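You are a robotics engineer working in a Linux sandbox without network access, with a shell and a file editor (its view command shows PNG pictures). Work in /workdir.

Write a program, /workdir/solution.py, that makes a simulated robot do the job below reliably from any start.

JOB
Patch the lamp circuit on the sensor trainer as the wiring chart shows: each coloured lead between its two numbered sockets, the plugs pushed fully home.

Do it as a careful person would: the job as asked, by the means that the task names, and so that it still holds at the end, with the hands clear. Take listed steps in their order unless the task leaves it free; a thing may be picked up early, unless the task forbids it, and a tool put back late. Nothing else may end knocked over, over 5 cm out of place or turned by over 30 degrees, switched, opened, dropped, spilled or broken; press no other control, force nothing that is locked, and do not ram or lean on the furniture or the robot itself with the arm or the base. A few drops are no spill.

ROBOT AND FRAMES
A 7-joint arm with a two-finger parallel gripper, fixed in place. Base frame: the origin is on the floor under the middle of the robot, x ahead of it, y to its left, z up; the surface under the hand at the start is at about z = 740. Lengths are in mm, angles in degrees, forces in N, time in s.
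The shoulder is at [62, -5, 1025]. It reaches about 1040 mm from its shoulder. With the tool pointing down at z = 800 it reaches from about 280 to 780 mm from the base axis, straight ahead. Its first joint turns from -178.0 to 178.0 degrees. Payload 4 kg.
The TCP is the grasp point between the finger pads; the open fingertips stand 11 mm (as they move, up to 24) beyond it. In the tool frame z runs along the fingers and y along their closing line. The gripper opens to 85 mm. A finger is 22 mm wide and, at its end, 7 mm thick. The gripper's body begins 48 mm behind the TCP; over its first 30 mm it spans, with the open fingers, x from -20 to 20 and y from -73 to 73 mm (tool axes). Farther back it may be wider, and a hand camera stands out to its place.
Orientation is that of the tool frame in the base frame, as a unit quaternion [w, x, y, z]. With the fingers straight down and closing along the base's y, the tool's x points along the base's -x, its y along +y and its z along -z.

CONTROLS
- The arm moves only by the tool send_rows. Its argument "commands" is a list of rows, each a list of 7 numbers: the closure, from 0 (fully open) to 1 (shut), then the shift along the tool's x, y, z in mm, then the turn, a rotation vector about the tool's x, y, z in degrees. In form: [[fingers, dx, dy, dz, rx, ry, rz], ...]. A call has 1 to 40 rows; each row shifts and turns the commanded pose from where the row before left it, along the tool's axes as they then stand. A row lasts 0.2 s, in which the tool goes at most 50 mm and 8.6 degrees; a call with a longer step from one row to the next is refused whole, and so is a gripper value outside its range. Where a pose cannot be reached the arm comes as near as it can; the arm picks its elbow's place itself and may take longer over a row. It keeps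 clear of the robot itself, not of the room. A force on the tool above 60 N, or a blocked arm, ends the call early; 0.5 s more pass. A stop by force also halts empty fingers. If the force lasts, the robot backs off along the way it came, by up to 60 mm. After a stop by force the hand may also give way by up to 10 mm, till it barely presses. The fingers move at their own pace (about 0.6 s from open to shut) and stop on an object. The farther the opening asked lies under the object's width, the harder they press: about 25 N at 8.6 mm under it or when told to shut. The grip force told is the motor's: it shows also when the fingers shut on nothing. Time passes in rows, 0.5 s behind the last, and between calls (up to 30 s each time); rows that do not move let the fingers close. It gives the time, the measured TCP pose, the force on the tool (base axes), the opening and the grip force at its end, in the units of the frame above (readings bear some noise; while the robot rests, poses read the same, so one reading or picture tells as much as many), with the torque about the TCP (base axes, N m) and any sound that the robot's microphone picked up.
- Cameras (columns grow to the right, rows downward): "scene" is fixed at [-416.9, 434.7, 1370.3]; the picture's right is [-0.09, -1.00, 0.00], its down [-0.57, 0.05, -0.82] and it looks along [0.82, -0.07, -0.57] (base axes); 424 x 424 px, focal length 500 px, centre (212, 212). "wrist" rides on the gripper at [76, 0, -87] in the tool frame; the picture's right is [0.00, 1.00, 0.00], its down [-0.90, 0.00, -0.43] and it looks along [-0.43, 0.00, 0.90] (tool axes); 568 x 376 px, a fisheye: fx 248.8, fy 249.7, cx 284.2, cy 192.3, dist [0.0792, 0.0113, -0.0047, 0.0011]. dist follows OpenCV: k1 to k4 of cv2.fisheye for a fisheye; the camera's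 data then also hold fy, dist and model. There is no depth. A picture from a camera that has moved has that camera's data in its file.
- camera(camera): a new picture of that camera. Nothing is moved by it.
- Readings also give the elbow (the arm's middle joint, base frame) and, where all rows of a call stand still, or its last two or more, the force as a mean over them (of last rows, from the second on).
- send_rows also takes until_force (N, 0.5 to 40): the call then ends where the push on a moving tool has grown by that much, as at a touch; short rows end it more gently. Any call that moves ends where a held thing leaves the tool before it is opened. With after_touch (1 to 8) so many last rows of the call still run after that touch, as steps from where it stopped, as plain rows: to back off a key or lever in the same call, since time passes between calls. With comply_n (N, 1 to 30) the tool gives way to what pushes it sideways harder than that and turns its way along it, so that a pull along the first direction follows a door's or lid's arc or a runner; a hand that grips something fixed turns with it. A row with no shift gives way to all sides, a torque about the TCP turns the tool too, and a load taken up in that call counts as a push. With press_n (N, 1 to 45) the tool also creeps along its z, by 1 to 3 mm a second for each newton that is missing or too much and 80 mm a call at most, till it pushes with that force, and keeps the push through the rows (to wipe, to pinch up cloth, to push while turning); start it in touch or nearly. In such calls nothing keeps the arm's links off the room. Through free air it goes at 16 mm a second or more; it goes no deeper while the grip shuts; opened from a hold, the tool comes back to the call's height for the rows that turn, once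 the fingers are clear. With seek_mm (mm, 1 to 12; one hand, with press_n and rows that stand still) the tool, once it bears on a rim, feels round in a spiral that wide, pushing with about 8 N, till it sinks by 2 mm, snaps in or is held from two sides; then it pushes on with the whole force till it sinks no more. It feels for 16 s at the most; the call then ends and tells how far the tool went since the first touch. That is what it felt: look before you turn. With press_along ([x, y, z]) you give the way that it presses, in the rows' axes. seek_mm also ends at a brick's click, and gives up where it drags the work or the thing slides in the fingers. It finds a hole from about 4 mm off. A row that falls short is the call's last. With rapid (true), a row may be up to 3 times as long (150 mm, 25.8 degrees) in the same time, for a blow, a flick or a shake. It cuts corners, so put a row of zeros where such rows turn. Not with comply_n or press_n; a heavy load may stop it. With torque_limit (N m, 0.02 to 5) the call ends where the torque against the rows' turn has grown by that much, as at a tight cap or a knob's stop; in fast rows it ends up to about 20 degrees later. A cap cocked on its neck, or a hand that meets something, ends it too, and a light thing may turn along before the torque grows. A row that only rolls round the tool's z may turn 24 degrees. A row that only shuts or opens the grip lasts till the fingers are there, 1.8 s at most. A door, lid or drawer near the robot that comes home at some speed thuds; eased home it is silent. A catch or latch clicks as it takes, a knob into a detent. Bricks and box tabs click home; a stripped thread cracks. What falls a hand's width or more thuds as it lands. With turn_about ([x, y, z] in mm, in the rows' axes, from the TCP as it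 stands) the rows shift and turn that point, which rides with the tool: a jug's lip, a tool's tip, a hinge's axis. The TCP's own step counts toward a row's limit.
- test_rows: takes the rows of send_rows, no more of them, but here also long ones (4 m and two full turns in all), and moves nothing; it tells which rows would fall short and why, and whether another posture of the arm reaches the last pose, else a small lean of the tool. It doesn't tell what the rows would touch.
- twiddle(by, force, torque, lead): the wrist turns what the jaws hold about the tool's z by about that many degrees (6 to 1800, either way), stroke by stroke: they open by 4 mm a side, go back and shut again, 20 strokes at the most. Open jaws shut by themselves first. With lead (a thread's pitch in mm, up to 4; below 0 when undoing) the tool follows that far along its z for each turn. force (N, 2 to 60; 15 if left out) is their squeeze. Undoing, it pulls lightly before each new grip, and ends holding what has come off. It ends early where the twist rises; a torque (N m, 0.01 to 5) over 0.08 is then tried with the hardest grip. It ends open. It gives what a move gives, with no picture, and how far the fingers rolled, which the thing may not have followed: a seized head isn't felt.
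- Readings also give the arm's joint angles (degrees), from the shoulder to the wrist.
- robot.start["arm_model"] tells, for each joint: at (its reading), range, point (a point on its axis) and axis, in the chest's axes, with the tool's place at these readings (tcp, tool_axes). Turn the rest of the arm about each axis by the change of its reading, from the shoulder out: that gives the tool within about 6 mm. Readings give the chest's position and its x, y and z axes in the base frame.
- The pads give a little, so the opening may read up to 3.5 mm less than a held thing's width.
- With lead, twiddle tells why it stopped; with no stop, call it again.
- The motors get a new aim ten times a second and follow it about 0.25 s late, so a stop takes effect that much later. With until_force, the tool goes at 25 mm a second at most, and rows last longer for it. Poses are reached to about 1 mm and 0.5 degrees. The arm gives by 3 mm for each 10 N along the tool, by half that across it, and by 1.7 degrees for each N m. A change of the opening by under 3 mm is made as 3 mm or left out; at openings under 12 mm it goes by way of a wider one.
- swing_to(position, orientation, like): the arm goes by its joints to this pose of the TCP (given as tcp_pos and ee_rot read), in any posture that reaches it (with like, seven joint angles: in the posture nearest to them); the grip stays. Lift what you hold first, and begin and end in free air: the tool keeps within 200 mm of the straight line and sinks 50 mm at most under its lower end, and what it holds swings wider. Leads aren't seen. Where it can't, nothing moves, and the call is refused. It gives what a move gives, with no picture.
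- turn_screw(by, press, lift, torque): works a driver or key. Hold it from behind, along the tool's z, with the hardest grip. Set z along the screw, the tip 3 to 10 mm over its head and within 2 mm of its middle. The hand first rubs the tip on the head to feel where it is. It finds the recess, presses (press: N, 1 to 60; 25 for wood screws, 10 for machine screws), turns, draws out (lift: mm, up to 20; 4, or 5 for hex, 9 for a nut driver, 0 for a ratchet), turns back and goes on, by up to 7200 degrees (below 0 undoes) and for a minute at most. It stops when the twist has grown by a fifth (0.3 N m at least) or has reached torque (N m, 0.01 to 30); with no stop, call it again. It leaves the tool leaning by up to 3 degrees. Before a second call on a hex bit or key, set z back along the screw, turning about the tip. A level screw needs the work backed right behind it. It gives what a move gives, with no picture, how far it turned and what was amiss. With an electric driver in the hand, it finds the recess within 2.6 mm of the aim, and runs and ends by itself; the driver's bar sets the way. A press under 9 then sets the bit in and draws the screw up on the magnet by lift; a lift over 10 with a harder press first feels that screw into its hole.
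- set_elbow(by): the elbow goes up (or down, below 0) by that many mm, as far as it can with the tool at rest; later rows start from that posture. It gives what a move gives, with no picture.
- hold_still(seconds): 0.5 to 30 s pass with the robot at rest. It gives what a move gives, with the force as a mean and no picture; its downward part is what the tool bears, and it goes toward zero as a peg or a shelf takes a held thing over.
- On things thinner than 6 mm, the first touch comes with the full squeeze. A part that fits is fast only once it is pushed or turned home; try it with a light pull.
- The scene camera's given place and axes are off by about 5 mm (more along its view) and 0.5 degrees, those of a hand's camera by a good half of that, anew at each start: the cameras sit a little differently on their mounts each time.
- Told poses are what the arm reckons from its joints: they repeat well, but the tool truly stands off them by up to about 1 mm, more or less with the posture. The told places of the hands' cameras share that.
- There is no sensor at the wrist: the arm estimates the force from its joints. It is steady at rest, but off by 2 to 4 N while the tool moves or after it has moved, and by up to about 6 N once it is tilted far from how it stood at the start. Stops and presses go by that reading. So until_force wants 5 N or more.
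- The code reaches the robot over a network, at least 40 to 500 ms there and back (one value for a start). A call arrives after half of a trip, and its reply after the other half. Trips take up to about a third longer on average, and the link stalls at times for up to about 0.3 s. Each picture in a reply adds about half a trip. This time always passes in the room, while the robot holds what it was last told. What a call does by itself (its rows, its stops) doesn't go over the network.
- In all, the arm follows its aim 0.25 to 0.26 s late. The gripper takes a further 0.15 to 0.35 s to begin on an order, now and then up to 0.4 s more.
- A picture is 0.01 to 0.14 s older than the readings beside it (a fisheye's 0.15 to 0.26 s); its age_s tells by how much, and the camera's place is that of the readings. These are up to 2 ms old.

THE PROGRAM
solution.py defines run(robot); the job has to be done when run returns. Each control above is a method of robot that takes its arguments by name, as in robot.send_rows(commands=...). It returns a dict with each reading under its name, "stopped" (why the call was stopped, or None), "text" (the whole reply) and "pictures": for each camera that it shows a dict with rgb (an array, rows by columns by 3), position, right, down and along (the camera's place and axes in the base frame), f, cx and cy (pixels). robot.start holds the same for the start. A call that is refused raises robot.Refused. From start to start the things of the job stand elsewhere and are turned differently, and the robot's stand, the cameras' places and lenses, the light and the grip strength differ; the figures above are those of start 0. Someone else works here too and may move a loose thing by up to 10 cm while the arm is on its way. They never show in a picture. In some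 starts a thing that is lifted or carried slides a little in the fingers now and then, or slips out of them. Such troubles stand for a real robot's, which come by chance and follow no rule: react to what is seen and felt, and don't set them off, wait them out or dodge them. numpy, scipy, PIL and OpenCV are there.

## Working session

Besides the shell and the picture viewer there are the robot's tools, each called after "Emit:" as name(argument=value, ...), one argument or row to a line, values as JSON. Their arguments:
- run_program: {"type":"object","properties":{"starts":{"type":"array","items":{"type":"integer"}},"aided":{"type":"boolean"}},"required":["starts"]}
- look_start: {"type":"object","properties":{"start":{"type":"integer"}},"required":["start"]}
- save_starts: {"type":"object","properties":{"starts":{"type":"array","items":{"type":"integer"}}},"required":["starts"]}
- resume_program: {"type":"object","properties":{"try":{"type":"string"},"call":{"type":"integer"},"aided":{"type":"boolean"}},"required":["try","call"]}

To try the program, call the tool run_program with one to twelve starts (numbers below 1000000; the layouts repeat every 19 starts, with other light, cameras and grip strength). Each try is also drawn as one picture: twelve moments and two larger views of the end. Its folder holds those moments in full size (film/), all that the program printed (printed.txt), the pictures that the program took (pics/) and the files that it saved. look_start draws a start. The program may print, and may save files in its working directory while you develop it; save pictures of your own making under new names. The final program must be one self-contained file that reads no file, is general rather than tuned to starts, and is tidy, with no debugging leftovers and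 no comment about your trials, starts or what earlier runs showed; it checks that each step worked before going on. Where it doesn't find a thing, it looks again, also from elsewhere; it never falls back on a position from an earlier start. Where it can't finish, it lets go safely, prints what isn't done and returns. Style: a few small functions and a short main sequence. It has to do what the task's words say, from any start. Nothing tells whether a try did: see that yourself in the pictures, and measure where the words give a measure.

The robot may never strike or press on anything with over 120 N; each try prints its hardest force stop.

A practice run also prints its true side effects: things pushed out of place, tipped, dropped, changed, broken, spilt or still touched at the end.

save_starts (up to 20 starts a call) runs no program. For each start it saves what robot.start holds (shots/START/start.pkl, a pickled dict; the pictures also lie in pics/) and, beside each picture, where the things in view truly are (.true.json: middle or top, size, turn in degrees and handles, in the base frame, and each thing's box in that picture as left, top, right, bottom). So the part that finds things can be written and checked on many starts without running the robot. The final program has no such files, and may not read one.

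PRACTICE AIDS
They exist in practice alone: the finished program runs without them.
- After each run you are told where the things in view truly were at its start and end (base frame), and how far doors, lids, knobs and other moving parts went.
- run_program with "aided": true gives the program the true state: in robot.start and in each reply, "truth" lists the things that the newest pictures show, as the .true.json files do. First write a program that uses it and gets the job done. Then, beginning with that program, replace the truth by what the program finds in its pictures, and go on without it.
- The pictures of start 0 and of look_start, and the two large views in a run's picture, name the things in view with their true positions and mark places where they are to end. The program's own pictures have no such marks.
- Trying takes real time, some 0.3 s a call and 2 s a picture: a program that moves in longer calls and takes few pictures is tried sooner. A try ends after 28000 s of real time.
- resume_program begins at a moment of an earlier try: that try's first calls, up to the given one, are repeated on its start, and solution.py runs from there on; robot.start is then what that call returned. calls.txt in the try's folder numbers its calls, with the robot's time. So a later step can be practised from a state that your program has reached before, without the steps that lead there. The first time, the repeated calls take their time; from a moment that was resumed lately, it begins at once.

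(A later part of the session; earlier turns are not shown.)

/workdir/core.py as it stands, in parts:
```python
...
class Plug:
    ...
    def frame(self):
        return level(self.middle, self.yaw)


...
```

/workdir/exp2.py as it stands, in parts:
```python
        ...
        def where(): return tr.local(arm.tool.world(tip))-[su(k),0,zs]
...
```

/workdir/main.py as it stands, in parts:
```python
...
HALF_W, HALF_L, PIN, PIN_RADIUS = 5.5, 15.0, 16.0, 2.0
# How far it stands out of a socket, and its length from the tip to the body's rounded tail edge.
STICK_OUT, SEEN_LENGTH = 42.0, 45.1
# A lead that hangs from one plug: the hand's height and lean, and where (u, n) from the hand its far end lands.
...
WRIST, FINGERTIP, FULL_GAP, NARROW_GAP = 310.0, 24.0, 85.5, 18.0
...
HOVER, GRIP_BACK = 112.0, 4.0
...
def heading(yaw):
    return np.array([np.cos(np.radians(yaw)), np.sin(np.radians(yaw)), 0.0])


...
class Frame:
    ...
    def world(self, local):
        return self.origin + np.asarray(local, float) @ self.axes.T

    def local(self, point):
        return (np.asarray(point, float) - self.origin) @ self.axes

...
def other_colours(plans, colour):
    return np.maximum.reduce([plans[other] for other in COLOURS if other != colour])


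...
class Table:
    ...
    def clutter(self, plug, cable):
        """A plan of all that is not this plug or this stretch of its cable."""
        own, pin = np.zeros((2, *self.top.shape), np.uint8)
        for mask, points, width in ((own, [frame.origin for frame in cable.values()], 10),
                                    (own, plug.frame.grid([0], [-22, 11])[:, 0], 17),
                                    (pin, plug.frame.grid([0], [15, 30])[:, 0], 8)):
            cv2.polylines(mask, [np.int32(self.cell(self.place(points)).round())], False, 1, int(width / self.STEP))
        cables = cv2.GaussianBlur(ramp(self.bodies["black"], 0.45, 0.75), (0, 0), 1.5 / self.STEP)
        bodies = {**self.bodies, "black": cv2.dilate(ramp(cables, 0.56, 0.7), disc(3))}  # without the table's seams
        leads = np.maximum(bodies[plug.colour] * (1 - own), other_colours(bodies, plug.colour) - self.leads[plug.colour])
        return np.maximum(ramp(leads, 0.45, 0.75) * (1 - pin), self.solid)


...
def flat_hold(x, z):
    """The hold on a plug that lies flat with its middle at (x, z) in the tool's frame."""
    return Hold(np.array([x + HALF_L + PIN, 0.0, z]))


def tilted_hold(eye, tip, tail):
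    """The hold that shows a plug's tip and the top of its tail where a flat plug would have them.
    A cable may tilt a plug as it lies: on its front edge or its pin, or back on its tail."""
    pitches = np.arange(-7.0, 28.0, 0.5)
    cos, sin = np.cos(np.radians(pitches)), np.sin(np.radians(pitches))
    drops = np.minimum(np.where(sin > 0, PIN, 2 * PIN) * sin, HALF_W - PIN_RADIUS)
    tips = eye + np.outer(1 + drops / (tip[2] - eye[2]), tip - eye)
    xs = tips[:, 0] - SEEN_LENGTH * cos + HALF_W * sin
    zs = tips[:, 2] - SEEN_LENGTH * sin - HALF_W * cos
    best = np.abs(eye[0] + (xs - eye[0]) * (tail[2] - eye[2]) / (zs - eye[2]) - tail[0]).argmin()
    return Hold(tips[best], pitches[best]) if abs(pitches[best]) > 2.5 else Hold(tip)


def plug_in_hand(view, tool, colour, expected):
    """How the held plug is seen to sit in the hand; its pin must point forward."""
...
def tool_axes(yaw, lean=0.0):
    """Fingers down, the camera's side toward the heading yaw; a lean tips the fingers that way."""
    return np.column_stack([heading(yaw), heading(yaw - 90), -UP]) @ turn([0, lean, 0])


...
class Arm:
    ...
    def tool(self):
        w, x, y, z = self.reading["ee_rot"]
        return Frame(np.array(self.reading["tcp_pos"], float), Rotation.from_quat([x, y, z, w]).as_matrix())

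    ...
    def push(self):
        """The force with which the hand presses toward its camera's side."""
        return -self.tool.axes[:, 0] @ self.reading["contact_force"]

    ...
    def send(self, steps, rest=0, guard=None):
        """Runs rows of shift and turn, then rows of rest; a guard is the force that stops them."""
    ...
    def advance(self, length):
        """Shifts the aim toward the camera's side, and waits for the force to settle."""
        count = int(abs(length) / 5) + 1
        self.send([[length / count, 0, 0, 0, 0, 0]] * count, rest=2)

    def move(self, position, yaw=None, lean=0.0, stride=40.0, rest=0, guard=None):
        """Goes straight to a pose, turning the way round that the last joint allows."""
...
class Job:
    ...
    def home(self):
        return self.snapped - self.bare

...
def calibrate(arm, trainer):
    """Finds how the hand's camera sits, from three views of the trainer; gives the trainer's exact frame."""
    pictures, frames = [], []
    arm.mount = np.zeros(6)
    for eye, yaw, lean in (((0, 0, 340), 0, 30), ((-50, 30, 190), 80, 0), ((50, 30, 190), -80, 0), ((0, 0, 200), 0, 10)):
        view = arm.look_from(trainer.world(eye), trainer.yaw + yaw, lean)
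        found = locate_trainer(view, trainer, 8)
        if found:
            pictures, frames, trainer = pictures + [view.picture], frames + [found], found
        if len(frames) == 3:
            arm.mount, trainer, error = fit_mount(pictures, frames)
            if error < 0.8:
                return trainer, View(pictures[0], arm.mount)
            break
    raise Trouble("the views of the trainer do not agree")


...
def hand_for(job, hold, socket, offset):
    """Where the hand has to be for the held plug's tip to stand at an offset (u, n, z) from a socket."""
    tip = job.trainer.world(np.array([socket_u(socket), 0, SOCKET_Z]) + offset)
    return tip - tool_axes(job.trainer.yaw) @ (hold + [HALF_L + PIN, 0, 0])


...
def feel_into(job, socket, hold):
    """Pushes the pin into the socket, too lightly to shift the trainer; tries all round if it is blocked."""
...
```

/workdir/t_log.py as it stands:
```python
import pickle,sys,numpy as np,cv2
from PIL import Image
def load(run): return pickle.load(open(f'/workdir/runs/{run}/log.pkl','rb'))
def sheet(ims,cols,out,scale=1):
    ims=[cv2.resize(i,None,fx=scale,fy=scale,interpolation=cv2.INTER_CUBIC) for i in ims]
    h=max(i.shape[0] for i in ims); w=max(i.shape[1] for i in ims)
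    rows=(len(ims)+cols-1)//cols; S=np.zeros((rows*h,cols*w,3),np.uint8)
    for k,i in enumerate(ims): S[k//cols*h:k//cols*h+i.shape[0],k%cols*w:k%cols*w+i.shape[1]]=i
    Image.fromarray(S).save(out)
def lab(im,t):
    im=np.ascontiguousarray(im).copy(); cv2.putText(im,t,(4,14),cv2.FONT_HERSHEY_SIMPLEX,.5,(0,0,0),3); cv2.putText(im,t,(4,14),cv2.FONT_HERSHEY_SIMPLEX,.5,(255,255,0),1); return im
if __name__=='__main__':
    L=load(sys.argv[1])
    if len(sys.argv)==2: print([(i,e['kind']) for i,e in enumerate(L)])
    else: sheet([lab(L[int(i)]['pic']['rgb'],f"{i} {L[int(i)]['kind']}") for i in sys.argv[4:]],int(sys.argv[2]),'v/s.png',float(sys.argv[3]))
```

```bash
cd /workdir && sed -n 860,1220p main.py; cat dev.py; cat mk.sh
```

```text
def in_the_way(job, colour):
    """Another loose lead with a plug that this one's loop would bury, or None."""
    for other in sorted(job.wiring, key=job.wiring.get):
        if other != colour and len(job.empty(other)) == 2 and job.tries[other] < 5:
            places = [job.table.place(plug.frame.origin)
                      for plug in loose_plugs(job, job.table, other)[:2] if plug.score > SURE]
            if (loop_depth(job.wiring[colour], places) > -20).any():
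                return other
    return None


def lie_crossed(one, other):
    """Whether the cables of two plugs cross close behind them."""
    ways = np.linalg.lstsq(np.c_[-one.axes[:, 1], other.axes[:, 1]], other.origin - one.origin, rcond=None)[0]
    return ways.min() > 1 and ways.sum() < 150


def choose_plug(job, plugs):
    """The plug of a lead to take: the left one, unless the other is freer. Gives it and the side on which
    the rest of the lead lies when its pin points ahead: 1 right, -1 left."""
    table, options = job.table, []
    clearance = table.clearance(plugs[0].colour)
    for plug, other in zip(plugs, plugs[::-1]):
        ahead = bearing(1.5 * heading(plug.frame.yaw) + heading(other.frame.yaw))
        rest = other.frame if other is not plug else [*table.cable(plug, 200).values()][-1]
        side = 1 if level(plug.frame.origin, ahead).local(rest.origin)[0] > -5 else -1
        side *= -1 if lie_crossed(plug.frame, other.frame) else 1
        room = table.at(clearance, table.place(plug.frame.grid([0], [-15, -4, 7]))).min()
        failed = sum(distance(plug.frame.origin, place) < 20 for place in job.sought)
        options.append((3 * ramp(room, 16, 4) + 4 * (not has_room(job, plug.frame)) + 2 * failed - side, plug, side))
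    return min(options, key=lambda option: option[0])[1:]


def may_trail(job, plug, far, tail):
    """Whether a lead may trail behind its left plug on the way to a place (u, n): it lies as a plain U,
    touches no other lead, and its far end will be dragged a short way over free table."""
    table = job.table
    chord = table.place(far.frame.origin) - tail
    length = np.hypot(*chord)
    drag = tail + np.outer(np.linspace(length, min(length, 0.58 * length + 53, 180), 40), chord / length)
    room = table.at(table.clearance(plug.colour), drag)
    course = [frame.origin for end in (plug, far) for frame in (end.frame, *table.cable(end, 150).values())]
    return (all(abs(wrap(end.frame.yaw - job.trainer.yaw)) < 50 for end in (plug, far))
            and plug.frame.local(far.frame.origin)[0] > 35 and chord[0] > 70 and length < 340
            and room.min() > 7 and room[-1] > 16
            and table.at(table.clearance(plug.colour, edge=False), table.place(course)).min() > 9)


def landing_spot(job, plug, far):
    """Where (u, n) a lead's far end is to be laid before its left plug goes in; None if it may trail."""
    tail = np.array([socket_u(job.wiring[plug.colour][0]), -STICK_OUT])
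    if far and may_trail(job, plug, far, tail):
        return None
    spots = tail + lattice(np.arange(60, 160, 6.0), np.arange(-150, -30, 6.0))
    room = job.table.at(job.table.clearance(plug.colour), spots)
    return spots[np.argmin(3 * ramp(room, 55, 10) + distance(spots, tail + [125, -72]) / 100)]


def parking_place(job, colour):
    """A free place (u, n) between the plugs of a lead that is laid aside, where no loop will come."""
    table, places = job.table, lattice(np.arange(-360, 425, 8.0), np.arange(-200, -75, 8.0))
    clearance, apart = table.clearance(colour), table.clearance(colour, edge=False)
    costs = distance(places, [0, -100]) / 200
    for side in (-1, 1):
        plugs = places + side * U_PLUG
        room = table.at(clearance, plugs[:, None] + [[0, -15], [0, 5], [0, 25]]).min(1)
        cable = table.at(apart, places[:, None] + U_CABLE * [side, 1]).min(1)
        buried = np.max([loop_depth(sockets, plugs) for sockets in job.wiring.values()], 0)
        beyond = np.array([overreach(job.above(place, 130)) for place in plugs])
        costs += 3 * ramp(room, 40, 5) + ramp(cable, 25, 5) + 4 * ramp(buried, -50, -15) + beyond / 15
    return places[costs.argmin()]


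def has_room(job, site):
    """Whether the hand reaches a site and, gripping there, stays clear of the trainer and the chart."""
    links = job.trainer.local(site.grid(np.linspace(-52, 52, 14), [-16, 0, 16]))[..., :2]
    camera = job.chart.local(site.grid([-28, 28], [48, 104]))
    return not (overreach(site.origin + HOVER * UP) > 16
                or (np.abs(links - [0, DEPTH / 2]) < [LENGTH / 2, DEPTH / 2]).all(-1).any()
                or ((np.abs(camera[..., 0]) < CHART_HALF) & (camera[..., 1] > 20)).any())


def site_cost(job, table, clutter, site):
    """How bad a site is for the fingers: what lies in their way, the table's edge, failed grips there."""
    leads, bulky = clutter
    return (150 * table.share(leads, site, 12, -13, 13) + 10 * table.share(leads, site, 18, -13, 13)
            + 150 * table.share(bulky, site, 17, -13, 13) + 200 * table.share(table.solid, site, 22, -13, 13)
            + 10 * ramp(table.share(table.top, site, 12, -13, 13), 0.8, 0.4) + 1000 * (not has_room(job, site))
            + sum(4 for place in job.grips if distance(site.origin, place) < 7))


def grip_site(job, table, plug):
    """Where to grip a plug: on its body, or on its cable if that is freer. Gives the way from the plug's
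    middle, the site, and the places along the plug where something lies across it."""
    cable = table.cable(plug, 125)
    leads = table.clutter(plug, cable)
    clutter = leads, cv2.morphologyEx(np.float32(leads), cv2.MORPH_OPEN, disc(9))
    sites = {way: level(plug.frame.world([0, -way, 0]), plug.frame.yaw) for way in range(-12, 17, 2)}
    sites.update({way: site for way, site in cable.items() if 36 < way < 112})
    costs = {way: site_cost(job, table, clutter, site)
             + (3 + way / 60 + 8 * len(job.grips) if way > 20 else abs(way - GRIP_BACK) / 10)
             for way, site in sites.items()}
    way = min(costs, key=costs.get)
    if costs[way] > 1000:
        raise Trouble(f"the hand has no room at the {plug.colour} plug")
    return way, sites[way], [y for y in range(-24, 34, 2) if table.share(leads, plug.frame, 11, y - 2, y + 2) > 0.08]


def clear_spot(job, colour, socket, far):
    """A free place (u, n) for a plug: near its socket, off the spot on which the lead's far end was laid,
    if there is one, and within the reach of its plugged end."""
    table, spots = job.table, lattice(np.arange(-330, 331, 6.0), np.arange(-200, -69, 6.0))
    room = table.at(table.clearance(colour), spots[:, None] + [[0, -15], [0, 0], [0, 25]]).min(1)
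    costs = distance(spots, [socket_u(socket) + 60, -110]) / 100 + 8 * ramp(room, 35, 4)
    if far is not None:
        costs += 10 * ramp(np.linalg.norm((spots - far) * [1, 0.4], axis=1), 80, 35)
    for plugged in set(job.wiring[colour]) & set(job.plugged):
        costs += ramp(np.abs(distance(spots, [socket_u(plugged), -STICK_OUT]) - 200), 15, 65) * 6
    return spots[costs.argmin()]


# --------------------------------------------------------------------- acting

def release(job):
    """Opens the fingers and raises them clear of the work."""
    arm = job.arm
    arm.grip(NARROW_GAP)
    arm.move(arm.tool.origin + max(job.above((0, 0), 120)[2] - arm.tool.origin[2], 0) * UP, stride=20)


def put_down(job, place, yaw=None):
    """Lays what the hand holds on the table at a place (u, n), and lets go."""
    job.arm.creep(job.above(place, min(job.height, 100)), yaw)
    job.arm.lower(job.above(place, FINGERTIP + 1.5)[2])
    release(job)


def shut_on_plug(arm):
    arm.grip(0)
    if not arm.holds_plug:
        raise Trouble(f"the fingers shut on {arm.opening} mm, not on a plug")


def draw_cable(job, site, length):
    """Feels down to the table at a site, pinches the cable there and draws its plug out into the open."""
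    arm = job.arm
    arm.lower(job.above((0, 0), FINGERTIP - 3)[2])
    arm.move(arm.tool.origin + 0.5 * UP)
    arm.grip(0)
    if not 1.0 < arm.opening < 4.6:
        raise Trouble(f"the fingers shut on {arm.opening} mm, not on one cable")
    arm.move(arm.tool.origin + 4 * UP)
    arm.creep(arm.tool.origin - length * heading(site.yaw))
    release(job)


def take(job, rough):
    """Looks closely at a plug, grips it and lifts it. Gives its middle in the tool's frame and whether
    it lay free, or None if it could only be drawn into the open by its cable."""
    arm = job.arm
    job.sought.append(rough.frame.origin)
    table, plug = look_closely(job, rough)
    way, site, crossings = grip_site(job, table, plug)
    job.grips.append(site.origin)
    arm.move(site.origin + HOVER * UP, site.yaw)
    if way > 20:
        return draw_cable(job, site, min(way, 70))
    arm.lower(job.above((0, 0), FINGERTIP + 1)[2])
    shut_on_plug(arm)
    hold = np.array([arm.tool.local(plug.frame.origin)[0], 0, job.height - max(arm.opening / 2, HALF_W)])
    ahead = [y for y in crossings if y > -way]
    if ahead:
        arm.creep(arm.tool.origin - (HALF_L + PIN + 8 - min(ahead)) * heading(site.yaw) + UP)
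    u, n = table.place(arm.tool.origin)
    arm.creep(job.above((u, n), 100))
    if n > -40:
        arm.creep(job.above((u, -70), 100))
    return hold, min(crossings, default=np.inf) > HALF_L + 2 and abs(way - GRIP_BACK) < 4.5


def lay_far_end(job, spot, side):
    """Lifts the whole lead by the held plug, and lets its other end down on a spot (u, n)."""
    arm, yaw = job.arm, job.trainer.yaw
    (u, n), over = job.table.place(arm.tool.origin), spot - LANDING * [side, 1]
    for place, height in (((u, min(n, -100)), HANG_HEIGHT), (over, HANG_HEIGHT), (over, HANG_HEIGHT - 120)):
        point = job.above(place, height)
        lean = hang_lean(point, yaw)
        arm.creep(within_reach(point, yaw, lean), yaw, lean)
        if not arm.holds_plug:
            raise Trouble("the plug has slipped out of the fingers")


def lay_aside(job, plug, side):
    """Takes a loose lead by a plug and lays it out on a free part of the table."""
    place = parking_place(job, plug.colour)
    if take(job, plug):
        lay_far_end(job, place + side * U_PLUG, side)
        put_down(job, place - side * U_PLUG, job.trainer.yaw)
        job.sought, job.grips = [], []


def hand_for(job, hold, socket, offset):
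    """Where the hand has to be for the held plug's tip to stand at an offset (u, n, z) from a socket."""
    tip = job.trainer.world(np.array([socket_u(socket), 0, SOCKET_Z]) + offset)
    return tip - tool_axes(job.trainer.yaw) @ (hold + [HALF_L + PIN, 0, 0])


def line_up(job, colour, socket, hold):
    """Brings the held plug in front of its socket; gives how it is then seen to sit in the hand."""
    arm = job.arm
    arm.creep(hand_for(job, hold, socket, [0, -25, 50]), job.trainer.yaw)
    former = job.trainer
    found = job.refit(locate_trainer(arm.view(), former))
    if distance(job.trainer.origin, former.origin) > 5:
        arm.creep(hand_for(job, hold, socket, [0, -25, 50]), job.trainer.yaw)
    arm.move(hand_for(job, hold, socket, [0, -20, 0]), job.trainer.yaw, stride=15, rest=2, guard=GUARD)
    view = arm.view()
    if not (job.refit(fit_trainer(view, job.trainer)) or found):
        raise Trouble("the trainer is not where it was seen")
    if not arm.holds_plug:
        raise Trouble(f"the {colour} plug has slipped out of the fingers")
    return plug_in_hand(view, arm.tool, colour, hold[2])


def pin_depth(job, hold):
    return job.trainer.local(job.arm.tool.world(hold + [HALF_L + PIN, 0, 0]))[1]


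def feel_into(job, socket, hold):
    """Pushes the pin into the socket, too lightly to shift the trainer; tries all round if it is blocked."""
    arm = job.arm
    job.misses[socket] += 1
    arm.heard_snap = False
    for u, z in ((0, 0), (0, 3), (0, -3), (2.5, 0), (-2.5, 0))[:2 + job.misses[socket]]:
        aim = hand_for(job, hold, socket, [u, -3, z])
        for _ in range(2):
            if distance(arm.tool.origin, aim) > 0.6:
                arm.move(aim, job.trainer.yaw, stride=8, rest=1)
        pushed = 0.0
        while pushed < 16 and (arm.push < 10.5 or not pushed):
            step = np.clip((12.5 - arm.push) / STIFFNESS, 1, 5)
            arm.advance(step)
            pushed += step
            if pin_depth(job, hold) > 4.5:
                return True
        arm.advance(-pushed)
    return False


def push_home(job, socket, hold):
    """Pushes a plug that is in its socket until it snaps home, then lets go."""
    arm = job.arm
    with suppress(Trouble):
        for step in (PIN + 5 - pin_depth(job, hold) - arm.push / STIFFNESS, 3.5, 3.5, 3.5):
            if not arm.heard_snap and arm.push < 26:
                arm.advance(step)
        arm.advance(-arm.push / STIFFNESS)
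    if arm.heard_snap:
        job.snapped.add(socket)
    release(job)


def push_again(job, socket):
    """Takes hold of a plug that sits loose in its socket and pushes it home."""
    arm, hold = job.arm, np.array([GRIP_BACK, 0, FINGERTIP - HALF_W + 1])
    job.tries[socket] += 1
    arm.gap, arm.heard_snap = NARROW_GAP, False
    place = hand_for(job, hold, socket, [0, PIN - 5, 0])
    arm.move(place + 75 * UP, job.trainer.yaw)
    arm.lower(place[2])
    shut_on_plug(arm)
    push_home(job, socket, hold)


def plug_in(job, plug, socket, spot=None):
    """Brings a plug into its socket, after laying the lead's far end on a spot if one is given.
    A plug that does not sit true in the fingers is laid out in the open instead."""
    taken = take(job, plug)
    if not taken:
        return
    expected, lay_free = taken
    if spot is not None:
        lay_far_end(job, spot, 1)
    if lay_free:
        hold = line_up(job, plug.colour, socket, expected)
        if -4.8 < hold[0] - expected[0] < 2.2 and hold[0] > -2 and feel_into(job, socket, hold):
            job.plugged[socket] = plug.colour
            job.sought, job.grips, job.mirages = [], [], []
            return push_home(job, socket, hold)
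        job.arm.creep(hand_for(job, hold, socket, [0, -25, 0]))
        job.arm.creep(hand_for(job, hold, socket, [0, -30, 50]))
    put_down(job, clear_spot(job, plug.colour, socket, spot), job.trainer.yaw)
    job.sought, job.grips = [], []


def next_step(job, due):
    """Plugs in one end of the lead that is due, or first lays aside a lead that is in the way or lies badly."""
    colour = in_the_way(job, due) or due
    job.tries[colour] += 1
    plugs, empty = find_plugs(job, colour), job.empty(colour)
    plug, side = choose_plug(job, plugs)
    if len(empty) == 1:
        plug_in(job, plug, empty[0])
    elif colour == due and side > 0:
        plug_in(job, plug, empty[0], landing_spot(job, plug, next((p for p in plugs if p is not plug), None)))
    else:
        lay_aside(job, plug, side)


def let_go(job):
    """After a step that failed: lays what the hand carries where it lay, or else below, and raises the hand."""
    arm = job.arm
    at_socket = job.trainer.local(arm.tool.origin)[1] > -STICK_OUT and job.height < 70
    if arm.gap == 0 and arm.opening > 1 and job.height > FINGERTIP + 10 and not at_socket:
        with suppress(Trouble):
            arm.creep(arm.tool.origin + max(100 - job.height, 0) * UP)
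        u, n = job.table.place(arm.tool.origin)
        for place in (job.table.place(job.grips[-1]), (u, min(n, -70))):
            with suppress(Trouble):
                return put_down(job, place)
    with suppress(Trouble):
        release(job)


def work(job):
    """Surveys and takes the next step, until nothing is left that can be done."""
    for _ in range(60):
        try:
            survey(job)
            loose = [socket for socket in job.plugged if socket not in job.home and job.tries[socket] < 3]
            colour = next_lead(job)
            if loose:
                push_again(job, loose[0])
            elif colour:
                next_step(job, colour)
            else:
                return
        except Trouble as trouble:
            print("Starting this step again:", trouble)
            let_go(job)


def run(robot):
    arm, job = Arm(robot), None
    for _ in range(3):
        try:
            job = job or begin(arm)
        except Trouble as trouble:
            print("Looking again:", trouble)
    if not job:
        print("Not done: no lead is plugged in.")
        return
    work(job)
    for colour, sockets in job.wiring.items():
        for socket in sockets:
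            if socket not in job.home:
                print(f"Not done: no {colour} plug is fully home in socket {socket}.")


# ================= development tracer (not part of the final program) =================
import pickle as _pk, traceback as _tb, time as _time
_LOG, _TR, _S = [], [], {"job": None, "arm": None, "stack": []}
def _t():
    return _S["arm"].reading["time"] if _S["arm"] else 0
def _say(*a):
    _TR.append("%6.1f " % _t() + "  " * len(_S["stack"]) + " ".join(str(x) for x in a))
def _fmt(x):
    job = _S["job"]
    if isinstance(x, Plug):
        l = job.trainer.local(x.frame.origin); return "%s(%.0f,%.0f,%.0f° %.2f)" % (x.colour, l[0], l[1], wrap(x.frame.yaw - job.trainer.yaw), x.score)
    if isinstance(x, Frame):
        if job is None: return "F(%s %.1f)" % (x.origin.round(1), x.yaw)
        l = job.trainer.local(x.origin); return "F(%.1f,%.1f,%.0f°)" % (l[0], l[1], wrap(x.yaw - job.trainer.yaw))
    if isinstance(x, np.ndarray) and x.dtype == bool and x.size == 1: return str(bool(x))
    if isinstance(x, np.ndarray): return str(x.round(1).tolist()) if x.size < 8 else "."
    if isinstance(x, (list, tuple)): return "[" + ",".join(map(_fmt, x)) + "]" if len(x) < 7 else "."
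    if isinstance(x, (float, np.floating)): return "%.2f" % x
    if isinstance(x, (str, int, bool, np.bool_, np.integer, type(None))): return str(x)
    return "."
def _wrap(name, quiet=False):
    f = globals()[name]
    def g(*a, **k):
        for x in a:
            if isinstance(x, Job): _S["job"] = x
        args = " ".join(s for s in map(_fmt, a) if s != ".")
        if not quiet: _say(name, args)
        _S["stack"].append(name)
        try: r = f(*a, **k)
        except Trouble as e:
            _S["stack"].pop()
            if not getattr(e, "said", 0): _say("!!", name, e); e.said = 1
            raise
        _S["stack"].pop()
        if r is not None or quiet: _say(name, args if quiet else "", "->", _fmt(r))
        if name == "survey":
            j = _S["job"]; _say("   trainer", j.trainer.origin.round(1), "%.2f" % j.trainer.yaw, "plugged", sorted(j.plugged), "loose", set(j.plugged) - j.home)
        if name == "begin": _say(r.wiring, r.arm.mount.round(2), r.trainer.origin.round(1), "%.2f" % r.trainer.yaw, r.trainer.local(r.chart.origin).round())
        return r
    globals()[name] = g
for _n in _LOUD.split():
    if _n in globals(): _wrap(_n)
for _n in _QUIET.split():
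    if _n in globals(): _wrap(_n, True)
_view, _send, _init = Arm.view, Arm.send, Arm.__init__
def _dinit(self, robot):
    _init(self, robot); _S["arm"] = self
def _dview(self):
    v = _view(self); j = _S["job"]
    _LOG.append(dict(kind=(_S["stack"] or ["?"])[-1], pic=v.picture, mount=self.mount.copy(), reading={k: x for k, x in self.reading.items() if k != "pictures"},
                     tr=j and (j.trainer.origin.copy(), j.trainer.yaw), chart=j and (j.chart.origin, j.chart.yaw), done=j and dict(j.plugged)))
    _say("pic", len(_LOG) - 1)
    return v
def _dsend(self, steps, rest=0, guard=None, **k):
    if _t() > _CAP: raise RuntimeError("dev time cap")
    try: _send(self, steps, rest, guard, **k)
    finally:
        j, r = _S["job"], self.reading
        heard = r["text"][r["text"].find("heard"):][:30].split("\n")[0] if "heard" in r["text"] else ""
        if j and (r["stopped"] or heard or _VERBOSE & set(_S["stack"][-1:])):
            _say(".", j.trainer.local(self.tool.origin).round(1), "F", (np.array(r["contact_force"]) @ j.trainer.axes).round(1), "gap", r["finger_gap"], str(r["stopped"] or "")[:40], heard)
Arm.view, Arm.send, Arm.__init__ = _dview, _dsend, _dinit
_run = run
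def run(robot):
    try: _run(robot)
    except Exception: print(_tb.format_exc()[-700:]); _say(_tb.format_exc())
    finally:
        j = _S["job"]
        if j: print("END t=%.0f plugged=%d unsnapped=%s tries=%s" % (_t(), len(j.plugged), sorted(set(j.plugged) - j.home), dict(j.tries)))
        open("trace.txt", "w").write("\n".join(_TR) + "\n"); _pk.dump(_LOG, open("log.pkl", "wb"))
#!/bin/sh
cd /workdir
{ cat main.py; [ -n "$1" ] && cat "$1"; cat <<'X'
_LOUD = "begin calibrate survey put_down draw_cable lay_far_end lay_aside take line_up feel_into push_home push_again plug_in let_go"
_QUIET = "hang_lean spot_trainer find_plugs in_the_way choose_plug landing_spot parking_place grip_site clear_spot plug_in_hand"
_VERBOSE = {"feel_into", "push_home", "lay_far_end", "draw_cable", "shut_on_plug"}
_CAP = 1150
X
cat dev.py; } > solution.py
python3 -c "import solution"
```

```bash
cd /workdir && cat t_pitch3.py; cat t_p3.py; ls runs | tail -30; cat runs/019_start133/printed.txt | head -20; ls runs/019_start133
```

```text
from t_f import *
C=pickle.load(open('cases.pkl','rb'))
raw=[]
th=M.tilted_hold
def spy(eye,tip,tail): raw.append(tip[0]-tail[0]); return th(eye,tip,tail)
M.tilted_hold=spy
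out=[]
for c in C:
    e=c['e']; v=View(e['pic'],e['mount']); tool=mkjob(e).arm.tool; x,y,z=c['hold']
    try: h=plug_in_hand(v,tool,c['colour'],flat_hold(c['exp'][0],z))
    except Trouble as t: print(c['run'],c['i'],t); out.append([np.nan]*8); continue
    f=np.array(c['feel']); dz=f[-1][2]-f[0][2] if c['res'] in('ok','jam') else np.nan
    out.append((raw[-1],h.pitch,h.tip[0]-31-c['exp'][0],h.tip[0]-31-x,h.tip[1]-y,h.tip[2]-z,dz,-c['push'][0][4] if c['push'] else np.nan))
O=np.array(out); res=np.array([c['res'] for c in C]); np.set_printoptions(precision=1,suppress=True,linewidth=150)
print('len pitch dx_exp dx_old dy drop dz F'); print(np.percentile(O[res=='ok'],[0,1,10,50,90,99,100],axis=0).T)
for c,o in sorted(zip(C,O),key=lambda p:p[1][1]):
    if c['res']!='ok' or abs(o[1])>3: print(c['run'][1:3]+c['run'][9:],c['i'],c['colour'][:3],c['res'],o)
for col in COLOURS: print(col,np.median(O[[c['colour']==col for c in C],0]).round(2),end=' ')
print(); print((O[res=='ok',1]!=0).sum())
R=sorted({c['run'] for c in C}); print(np.sort([np.median(O[[c['run']==r for c in C],0]) for r in R]))
from t_f import *
C=pickle.load(open('cases.pkl','rb')); D={'%s:%d'%(c['run'],c['i']):c for c in C}
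ims=[]
for a in sys.argv[1:]:
    c=D[a]; e=c['e']; v=View(e['pic'],e['mount']); tool=mkjob(e).arm.tool
    im=v.plan(v.rgb,tool,np.arange(-35,45,.2),np.arange(-10,10,.2),c['hold'][2]-5).transpose(1,0,2)[::-1].astype(float)
    ims.append(lab(np.uint8(255*(im/255)**.6),a[1:3]+a[9:]))
sheet(ims,12,'v/s.png')
012_start99
013_start95
014_start95
015_start95
016_start95
017_start114
017_start115
017_start117
017_start118
017_start120
017_start121
017_start123
017_start124
017_start126
017_start128
017_start131
017_start132
018_start126
019_start133
019_start134
019_start135
019_start138
019_start141
019_start144
019_start145
019_start146
019_start147
019_start148
019_start149
019_start151
Not done: no purple plug is fully home in socket 7.
Not done: no purple plug is fully home in socket 10.
calls.txt
film
film.png
pics
printed.txt
solution.py
```

```bash
cd /workdir && python3 - <<'E'
import re
s=open('main.py').read()
s=s.replace('STICK_OUT, SEEN_LENGTH = 42.0, 45.1','STICK_OUT, SEEN_LENGTH = 42.0, 44.4')
open('main.py','w').write(s)
t=open('t_pitch3.py').read()
t=t.replace("if c['res']!='ok' or abs(o[1])>3:","if o[0]>45.15 or (c['res']!='ok' and o[0]>43.6):")
t=t.replace("print(c['run'][1:3]+c['run'][9:],c['i'],c['colour'][:3],c['res'],o)","print(c['run'][1:3]+c['run'][9:],c['i'],c['colour'][:3],c['res'],o,round(c['hold'][2],1),c['e']['reading']['finger_gap'])")
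t=t[:t.index("R=sorted")]
open('t_pitch4.py','w').write(t)
E
python3 t_pitch4.py
```

```text
len pitch dx_exp dx_old dy drop dz F
[[42.6 42.9 44.  44.4 44.9 45.4 49.1]
 [-5.5 -4.5  0.   0.   0.   0.  12.5]
 [-2.  -1.7 -1.   0.1  1.   1.9  3.1]
 [-0.4  0.6  0.9  1.2  1.6  3.7  4.2]
 [-0.2 -0.1 -0.1  0.   0.1  0.1  1.9]
 [-3.1 -2.5  0.   0.   0.   0.   3.5]
 [-1.9 -1.2 -0.6  0.1  0.8  1.4  1.8]
 [ 6.3  9.  10.5 12.6 15.7 19.9 23.5]]
0861 48 gre ok [45.3  0.  -1.   1.3 -0.   0.   0.  19.9] 19.4 11.2
0865 22 bla skip [44.2  0.  -1.1  4.2 -0.   0.   nan  nan] 19.4 11.0
0987 44 pur ok [45.4  0.  -0.8  1.5  0.   0.   0.2 18.9] 19.8 10.9
12103 20 bla ok [45.2  0.   1.6  2.1 -0.   0.   0.8 13.4] 19.0 10.8
12105 21 bla ok [45.2  0.  -1.1  1.4  0.   0.  -0.1 13. ] 19.7 11.2
12105 41 pur ok [45.3  0.   0.   1.5 -0.   0.   0.5 14.4] 20.1 10.8
12107 37 gre ok [45.2  0.   0.8  1.5 -0.1  0.   0.2 13.8] 20.1 10.8
17114 20 bla ok [45.2  0.  -0.3  1.5 -0.1  0.   1.3 19. ] 19.2 10.8
17114 37 gre ok [45.2  0.   0.   1.3  0.   0.   0.9 18.3] 19.4 10.8
17114 45 pur ok [45.4  0.  -1.4  1.6  0.   0.   0.3 19.7] 19.3 10.8
17120 20 bla jam [45.3  0.  -0.3  1.3 -0.   0.   0.8 19.2] 19.1 10.8
17120 46 pur ok [45.2  0.   0.1  1.3 -0.   0.   0.7 19.3] 19.2 10.8
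17126 28 bla ok [45.2  0.   1.9  1.9 -0.1  0.   1.  14. ] 19.8 11.2
17121 18 bla ok [45.7  3.  -0.   1.4  0.1  0.8  0.4 23.1] 20.1 10.9
17131 18 bla ok [45.9  3.5  0.6  1.7  0.1  1.   1.  16.7] 19.4 10.9
0979 24 bla miss [46.3  4.5  0.9  1.9  0.1  1.3  nan  nan] 19.9 10.8
0869 31 red ok [46.4  5.  -0.9  1.4  0.1  1.4  1.1 17.4] 19.1 10.8
0874 46 pur miss [46.3  5.   0.8  1.2  0.1  1.4  nan  nan] 19.7 10.9
0979 32 bla jam [46.5  5.   0.6  1.9 -0.1  1.4  0.3 29.8] 19.6 10.8
0874 50 pur jam [46.6  5.5 -1.2  1.2  0.   1.5 -2.  13.9] 19.7 11.3
0979 28 bla miss [46.7  5.5  0.2  1.9 -0.1  1.5  nan  nan] 19.9 10.8
0976 20 bla jam [47.   6.   0.6  1.2  0.1  1.7 -2.6 24. ] 19.2 10.9
12109 30 red miss [47.7 10.5 -0.5  1.6 -0.1  2.9  nan  nan] 19.4 10.9
1295 38 red ok [49.1 12.5 -0.9 -0.4  0.   3.5 -0.5 13.8] 19.0 10.8
0875 22 bla skip [48.9 13.  -1.3  3.7 -0.   3.5  nan  nan] 19.5 11.3
0990 31 red skip [49.3 13.5 -1.4  3.9 -0.1  3.5  nan  nan] 19.3 11.1
17128 30 red miss [48.7 13.5 -0.7  1.8  0.   3.5  nan  nan] 20.3 10.8
0875 26 bla skip [50.  15.  -1.1  3.9 -0.1  3.5  nan  nan] 19.6 10.9
0875 30 bla skip [49.8 15.  -1.9  4.1 -0.2  3.5  nan  nan] 19.5 11.3
0875 34 bla miss [49.9 15.  -1.9  2.1  0.1  3.5  nan  nan] 19.8 10.9
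0875 38 bla skip [50.1 15.5 -1.6  4.1 -0.1  3.5  nan  nan] 19.9 10.9
0875 50 bla skip [50.2 15.5 -1.4  3.9  0.2  3.5  nan  nan] 19.1 10.9
0875 42 bla skip [50.3 16.5 -1.1  3.7 -0.1  3.5  nan  nan] 19.3 11.3
0875 46 bla miss [50.7 18.  -1.1  2.5 -0.   3.5  nan  nan] 19.8 11.3
red 44.4 purple 44.4 green 44.5 black 44.5 blue 44.3 
24
```

```bash
cd /workdir && python3 - <<'E'
from t_f import *
C=pickle.load(open('cases.pkl','rb')); D={'%s:%d'%(c['run'],c['i']):c for c in C}
np.set_printoptions(precision=1,suppress=True,linewidth=150)
for k in "009_start79:24 008_start74:46 009_start79:32 008_start74:50 009_start76:20 012_start109:30 017_start128:30 008_start75:34 008_start69:31".split():
    c=D[k]; print(k,c['res'],c['hold'])
    h=c['hold']
    for f in c['feel'][:14]+[None]+c['push'][:4]:
        print('   --' if f is None else '   depth %.1f dz %.1f  Fn %.1f Fz %.1f'%(f[1]+h[0]+31,f[2]-h[2]+30,f[4],f[5]),end=';' )
    print()
E
```

```text
009_start79:24 miss [3.1, -0.8, 19.9]
   depth -3.5 dz -0.2  Fn -0.5 Fz -0.9;   depth -0.9 dz 0.1  Fn -5.4 Fz 1.9;   depth -0.7 dz 0.4  Fn -13.9 Fz 5.4;   depth -2.9 dz 0.3  Fn 0.6 Fz -0.6;   depth -3.3 dz 2.5  Fn 0.3 Fz -3.2;   depth 1.4 dz 1.7  Fn -1.8 Fz -3.2;   depth 3.1 dz 1.8  Fn -6.7 Fz -0.9;   depth 4.2 dz 1.9  Fn -11.4 Fz -1.0;   depth -3.0 dz 2.7  Fn -0.7 Fz -1.6;   depth -3.5 dz -3.0  Fn 0.1 Fz -0.6;   depth -1.3 dz -3.4  Fn -5.6 Fz 0.5;   depth -1.0 dz -3.7  Fn -13.1 Fz 3.8;   depth -3.4 dz -3.0  Fn 1.0 Fz -1.2;   --;
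008_start74:46 miss [4.1, -0.9, 19.7]
   depth -3.3 dz 0.8  Fn 0.6 Fz -0.1;   depth -3.0 dz -0.2  Fn 0.6 Fz 0.9;   depth -0.7 dz 0.4  Fn -7.0 Fz 4.1;   depth -0.5 dz 0.6  Fn -13.2 Fz 5.8;   depth -3.1 dz -0.7  Fn 1.3 Fz 1.0;   depth -2.5 dz 2.8  Fn 0.8 Fz 0.3;   depth -2.6 dz 3.6  Fn 0.8 Fz 0.5;   depth 0.3 dz 2.0  Fn -1.8 Fz -4.1;   depth 3.6 dz 1.6  Fn -6.7 Fz -2.2;   depth 4.5 dz 1.5  Fn -10.7 Fz -1.0;   depth -3.2 dz 4.0  Fn 0.7 Fz -1.7;   depth -3.6 dz -3.2  Fn -0.0 Fz -0.3;   depth -2.4 dz -3.1  Fn -0.3 Fz -0.2;   depth -1.5 dz -3.2  Fn -8.0 Fz 1.0;   --;
009_start79:32 jam [2.8, -0.8, 19.6]
   depth -2.8 dz 0.5  Fn -2.1 Fz -1.8;   depth 1.4 dz 1.1  Fn -3.8 Fz 1.6;   depth 3.7 dz 1.0  Fn -8.4 Fz 1.8;   depth 5.5 dz 0.8  Fn -8.5 Fz 3.1;   --;   depth 6.1 dz 1.4  Fn -29.8 Fz 9.8;   depth 5.8 dz 0.7  Fn -0.3 Fz -1.0;
008_start74:50 jam [2.4, -0.4, 19.7]
   depth -3.2 dz 0.0  Fn -0.0 Fz -1.2;   depth 0.7 dz -2.0  Fn -1.9 Fz -2.6;   depth 5.5 dz -2.0  Fn -3.1 Fz -2.4;   --;   depth 13.8 dz -1.9  Fn -13.9 Fz -0.8;   depth 16.1 dz -2.1  Fn -14.0 Fz -1.2;   depth 17.8 dz -2.1  Fn -14.4 Fz -0.4;   depth 19.3 dz -2.4  Fn -14.7 Fz -0.3;
009_start76:20 jam [3.0, 0.4, 19.2]
   depth -3.7 dz -0.1  Fn -2.0 Fz -3.7;   depth -3.3 dz -1.3  Fn -4.3 Fz -3.4;   depth 0.1 dz -2.7  Fn -3.4 Fz -6.8;   depth 4.6 dz -2.9  Fn -4.9 Fz -7.2;   depth 5.7 dz -2.7  Fn -8.1 Fz -5.8;   --;   depth 8.2 dz -2.3  Fn -24.0 Fz 0.5;   depth 8.5 dz -2.2  Fn -29.3 Fz 2.4;   depth 8.3 dz -2.8  Fn -3.8 Fz -7.5;
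012_start109:30 miss [3.0, -1.0, 19.4]
   depth -3.0 dz 0.0  Fn -0.6 Fz -0.1;   depth -0.9 dz 1.1  Fn -6.6 Fz 2.8;   depth -0.7 dz 1.4  Fn -14.0 Fz 4.9;   depth -3.1 dz 0.4  Fn 0.3 Fz -0.3;   depth -3.3 dz 3.0  Fn 0.3 Fz -0.9;   depth 1.0 dz 2.1  Fn -2.6 Fz -0.5;   depth 2.7 dz 2.2  Fn -10.0 Fz 2.3;   depth 2.8 dz 2.3  Fn -10.6 Fz 1.8;   depth -2.3 dz 2.4  Fn -0.2 Fz -1.3;   depth -3.6 dz -3.0  Fn -1.4 Fz -0.2;   depth -3.5 dz -2.8  Fn -1.4 Fz -0.3;   depth -1.7 dz -2.6  Fn -8.2 Fz 1.5;   depth -1.5 dz -2.7  Fn -11.8 Fz 3.6;   depth -2.5 dz -2.2  Fn -1.6 Fz 0.5;   --;
017_start128:30 miss [1.5, -0.0, 20.3]
   depth -3.4 dz -0.3  Fn -0.6 Fz 0.5;   depth -1.0 dz 0.6  Fn -9.6 Fz 5.6;   depth -1.0 dz 0.7  Fn -11.4 Fz 6.2;   depth -2.8 dz 0.5  Fn -0.4 Fz 0.8;   depth -2.9 dz 2.5  Fn -0.0 Fz 1.1;   depth 0.8 dz 2.1  Fn -4.1 Fz 1.7;   depth 2.2 dz 2.1  Fn -10.0 Fz 2.3;   depth 2.5 dz 2.1  Fn -11.5 Fz 2.4;   depth -3.5 dz 3.0  Fn 1.0 Fz 1.1;   depth -2.9 dz -3.7  Fn 0.8 Fz 0.2;   depth -2.6 dz -2.3  Fn 0.9 Fz 0.2;   depth -1.6 dz -3.1  Fn -6.5 Fz 1.7;   depth -1.2 dz -3.2  Fn -14.2 Fz 4.0;   depth -3.0 dz -2.6  Fn -0.2 Fz 0.2;   --;
008_start75:34 miss [-0.8, 0.4, 19.8]
   depth -2.8 dz 0.3  Fn 0.0 Fz -1.6;   depth -1.8 dz 1.2  Fn -7.4 Fz 1.6;   depth -1.7 dz 1.3  Fn -12.4 Fz 4.6;   depth -3.1 dz 1.0  Fn 1.2 Fz -1.1;   depth -2.7 dz 2.5  Fn 0.6 Fz -2.0;   depth -2.7 dz 3.7  Fn 1.2 Fz -1.6;   depth 0.6 dz 3.3  Fn -3.0 Fz 1.4;   depth 1.3 dz 3.5  Fn -10.2 Fz 4.5;   depth 1.7 dz 3.7  Fn -12.4 Fz 5.1;   depth -3.0 dz 3.2  Fn 1.2 Fz -1.5;   depth -3.0 dz -4.0  Fn 2.2 Fz -1.2;   depth -3.0 dz -2.4  Fn 2.2 Fz -1.8;   depth -1.9 dz -2.7  Fn -5.9 Fz 0.1;   depth -1.6 dz -2.7  Fn -10.7 Fz 2.9;   --;
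008_start69:31 ok [1.3, -1.1, 19.1]
   depth -2.6 dz 0.1  Fn 1.0 Fz 0.7;   depth -3.6 dz 0.2  Fn -0.1 Fz 2.0;   depth 1.5 dz 1.3  Fn -3.8 Fz 4.0;   depth 3.6 dz 1.6  Fn -4.5 Fz 3.9;   depth 6.5 dz 1.2  Fn -8.1 Fz 4.7;   --;   depth 11.2 dz -0.4  Fn -17.4 Fz 6.3;   depth 11.7 dz -0.4  Fn -19.5 Fz 6.2;   depth 15.3 dz -1.1  Fn -15.3 Fz 4.5;   depth 15.0 dz -1.5  Fn -1.6 Fz -1.2;
```

```bash
cd /workdir && python3 - <<'E'
s=open('main.py').read()
def rep(a,b):
    global s
    assert s.count(a)==1,(s.count(a),a)
    s=s.replace(a,b)
rep('''    A cable may tilt a plug as it lies: on its front edge or its pin, or back on its tail."""
    pitches = np.arange(-7.0, 28.0, 0.5)
''','''    Its cable may have raised its tail as it lay, so that it rested on its front edge or on its pin."""
    pitches = np.arange(0.0, 28.0, 0.5)
''')
rep("np.minimum(np.where(sin > 0, PIN, 2 * PIN) * sin, HALF_W - PIN_RADIUS)","np.minimum(PIN * sin, HALF_W - PIN_RADIUS)")
rep("if abs(pitches[best]) > 2.5 else","if pitches[best] > 3 else")
rep("return -self.tool.axes[:, 0] @ self.reading[\"contact_force\"]","return -heading(self.yaw) @ self.reading[\"contact_force\"]")
rep('''        """Shifts the aim toward the camera's side, and waits for the force to settle."""
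        count = int(abs(length) / 5) + 1
        self.send([[length / count, 0, 0, 0, 0, 0]] * count, rest=2)
''','''        """Shifts the aim on a level toward the camera's side, and waits for the force to settle."""
        count = int(abs(length) / 5) + 1
        self.send([np.r_[heading(self.yaw) @ self.tool.axes * length / count, 0, 0, 0]] * count, rest=2)
''')
rep('''Gives its middle in the tool's frame and whether
    it lay free,''','''Gives the hold that is to be expected and whether
    it lay free,''')
rep("hold = np.array([arm.tool.local(plug.frame.origin)[0], 0, job.height - max(arm.opening / 2, HALF_W)])",
    "hold = flat_hold(arm.tool.local(plug.frame.origin)[0], job.height - max(arm.opening / 2, HALF_W))")
rep('''    """Where the hand has to be for the held plug's tip to stand at an offset (u, n, z) from a socket."""''',
    '''    """Where the hand has to be for the held plug to lie level, its tip at an offset (u, n, z) from a socket."""''')
rep("return tip - tool_axes(job.trainer.yaw) @ (hold + [HALF_L + PIN, 0, 0])","return tip - tool_axes(job.trainer.yaw, hold.pitch) @ hold.tip")
rep("return plug_in_hand(view, arm.tool, colour, hold[2])","return plug_in_hand(view, arm.tool, colour, hold)")
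rep("job.arm.tool.world(hold + [HALF_L + PIN, 0, 0])","job.arm.tool.world(hold.tip)")
rep('''    arm.heard_snap = False
    for u, z in''','''    arm.heard_snap = False
    if hold.pitch:
        arm.move(hand_for(job, hold, socket, [0, -15, 0]), job.trainer.yaw, hold.pitch, stride=8, rest=1)
    for u, z in''')
rep("aim = hand_for(job, hold, socket, [u, -3, z])","aim = hand_for(job, hold, socket, [u, -2, z])")
rep("arm.move(aim, job.trainer.yaw, stride=8, rest=1)","arm.move(aim, job.trainer.yaw, hold.pitch, stride=8, rest=1)")
rep("if pin_depth(job, hold) > 4.5:","if pin_depth(job, hold) > 5.6:")
rep("for step in (PIN + 5 - pin_depth","for step in (PIN + 6 - pin_depth")
rep("arm, hold = job.arm, np.array([GRIP_BACK, 0, FINGERTIP - HALF_W + 1])","arm, hold = job.arm, flat_hold(GRIP_BACK, FINGERTIP - HALF_W + 1)")
rep('''        if -4.8 < hold[0] - expected[0] < 2.2 and hold[0] > -2 and feel_into(job, socket, hold):''',
    '''        if sits_true(hold, expected) and feel_into(job, socket, hold):''')
rep('''def pin_depth(job, hold):''','''def sits_true(hold, expected):
    """Whether a plug is held as it was taken, not too steeply, and far enough forward to go home."""
    return abs(hold.tip[0] - expected.tip[0]) < 3.6 and hold.pitch < 21 and hold.tip[0] > 30


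def pin_depth(job, hold):''')
rep('''        leads = np.maximum(bodies[plug.colour] * (1 - own), other_colours(bodies, plug.colour) - self.leads[plug.colour])
''','''        others = other_colours(bodies, plug.colour) - self.leads[plug.colour]
        leads = np.maximum(bodies[plug.colour] * (1 - own), others)
''')
rep('''    for eye, yaw, lean in (((0, 0, 340), 0, 30), ((-50, 30, 190), 80, 0), ((50, 30, 190), -80, 0), ((0, 0, 200), 0, 10)):
''','''    for eye, yaw, lean in (((0, 0, 340), 0, 30), ((-50, 30, 190), 80, 0), ((50, 30, 190), -80, 0),
                           ((0, 0, 200), 0, 10)):
''')
open('main.py','w').write(s)
d=open('dev.py').read()
d=d.replace('''    if isinstance(x, Frame):''','''    if isinstance(x, Hold): return "H(%s %.1f°)" % (x.tip.round(1).tolist(), x.pitch)
    if isinstance(x, Frame):''',1)
open('dev.py','w').write(d)
E
awk 'length>120' main.py | head; python3 -m pyflakes main.py 2>/dev/null; python3 t_pitch4.py | head -12; grep -n "" runs/019_start133/calls.txt | sed -n '225,262p' | cut -c1-200
```

```text
len pitch dx_exp dx_old dy drop dz F
[[42.6 42.9 44.  44.4 44.9 45.4 49.1]
 [ 0.   0.   0.   0.   0.   0.  12.5]
 [-2.9 -1.8 -1.   0.   1.   1.9  3.1]
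 [-0.4  0.4  0.9  1.2  1.6  3.5  4.2]
 [-0.2 -0.1 -0.1  0.   0.1  0.1  1.9]
 [ 0.   0.   0.   0.   0.   0.   3.5]
 [-1.9 -1.2 -0.6  0.1  0.8  1.4  1.8]
 [ 6.3  9.  10.5 12.6 15.7 19.9 23.5]]
0861 48 gre ok [45.3  0.  -1.   1.3 -0.   0.   0.  19.9] 19.4 11.2
0865 22 bla skip [44.2  0.  -1.1  4.2 -0.   0.   nan  nan] 19.4 11.0
0987 44 pur ok [45.4  0.  -0.8  1.5  0.   0.   0.2 18.9] 19.8 10.9
225:225 587.0 s send_rows
226:226 588.4 s send_rows
227:227 590.3 s send_rows
228:228 591.6 s send_rows
229:229 592.8 s send_rows
230:230 594.4 s send_rows
231:231 595.9 s send_rows
232:232 597.5 s send_rows
233:233 599.2 s send_rows
234:234 602.1 s send_rows
235:235 608.3 s send_rows
236:236 611.5 s send_rows
237:237 614.1 s send_rows
238:238 615.8 s send_rows
239:239 617.6 s send_rows
240:240 619.9 s send_rows
241:241 620.2 s camera
242:242 624.1 s send_rows
243:243 624.4 s camera
244:244 627.2 s send_rows
245:245 631.1 s send_rows
246:246 633.6 s send_rows
247:247 635.2 s send_rows
248:248 639.1 s send_rows
249:249 645.5 s send_rows
250:250 645.8 s camera
251:251 649.3 s send_rows
252:252 649.6 s camera
253:253 651.5 s send_rows
254:254 652.7 s send_rows
255:255 654.3 s send_rows
256:256 655.7 s send_rows
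257:257 657.4 s send_rows
258:258 658.6 s send_rows
259:259 660.3 s send_rows
260:260 661.7 s send_rows
261:261 663.1 s send_rows
262:262 665.0 s send_rows
```

```bash
cd /workdir && cat > resume_patch.py <<'E'


_b0 = begin
def begin(arm):
    job = _b0(arm)
    job.plugged = {s: c for c, ss in job.wiring.items() for s in ss}
    job.snapped = set(job.plugged)
    return job
_n0 = next_lead
def next_lead(job):
    return _n0(job) if sum(v for k, v in job.tries.items() if isinstance(k, str)) < 3 else None
E
./mk.sh resume_patch.py; cat tr.py; ls runs | grep -E "start(75|79|109|128|74)$"
```

```text
import sys,re
run=sys.argv[1]; t0=float(sys.argv[2]) if len(sys.argv)>2 else 0; t1=float(sys.argv[3]) if len(sys.argv)>3 else 1e9
verbose=len(sys.argv)>4
out=''
for l in open(f'/workdir/runs/{run}/trace.txt'):
    try: t=float(l[:6]); s=l[7:].strip()
    except: continue
    if not t0<=t<=t1 or not s: continue
    s=s.replace(', ',',')
    if verbose: print('%.0f'%t,s[:130]); continue
    w=s.split()[0]; res=s.split('->')[1].strip() if '->' in s else None
    if w=='survey': out+='\n%.0f:'%t
    elif w=='pic': out+=' #'+s.split()[1]
    elif w=='trainer': out+=' L'+s.split('loose')[1] if 'set()' not in s else ''
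    elif w=='find_plugs': out+=' '+res
    elif w=='in_the_way': pass
    elif w=='hang_lean': out+=' ^'+res[:-3]
    elif w=='choose_plug': out+=' ch'+re.sub(r'[a-z]+|\d\.\d\d\)','',res)
    elif w=='landing_spot': out+=' land'+res if res!='None' else ''
    elif w=='parking_place': out+=' park'+res
    elif w=='grip_site': out+=' site'+res
    elif w=='take' and res: out+=' took'+res
    elif w=='plug_in_hand': out+=' hand'+res
    elif w=='line_up' and not res: out+=' up'+s.split()[2]
    elif w=='feel_into' and res: out+=' IN' if 'True' in s else ' MISS'
    elif w=='!!': out+=' !!'+s[3:70]
    elif w=='.': out+=' snap' if 'snap' in s else ' thud' if 'thud' in s else ' stop' if 'stopped' in s or 'touch' in s else ''
    elif w in('clear_spot',): out+=' spot'+res
    elif w in ('take','plug_in','next_lead','shut_on_plug','line_up','feel_into','push_home','begin','calibrate','spot_trainer','lay_aside','put_down') or res or w[0]=='{': pass
    else: out+=' '+w
print(out)
008_start74
008_start75
009_start79
012_start109
017_start128
```

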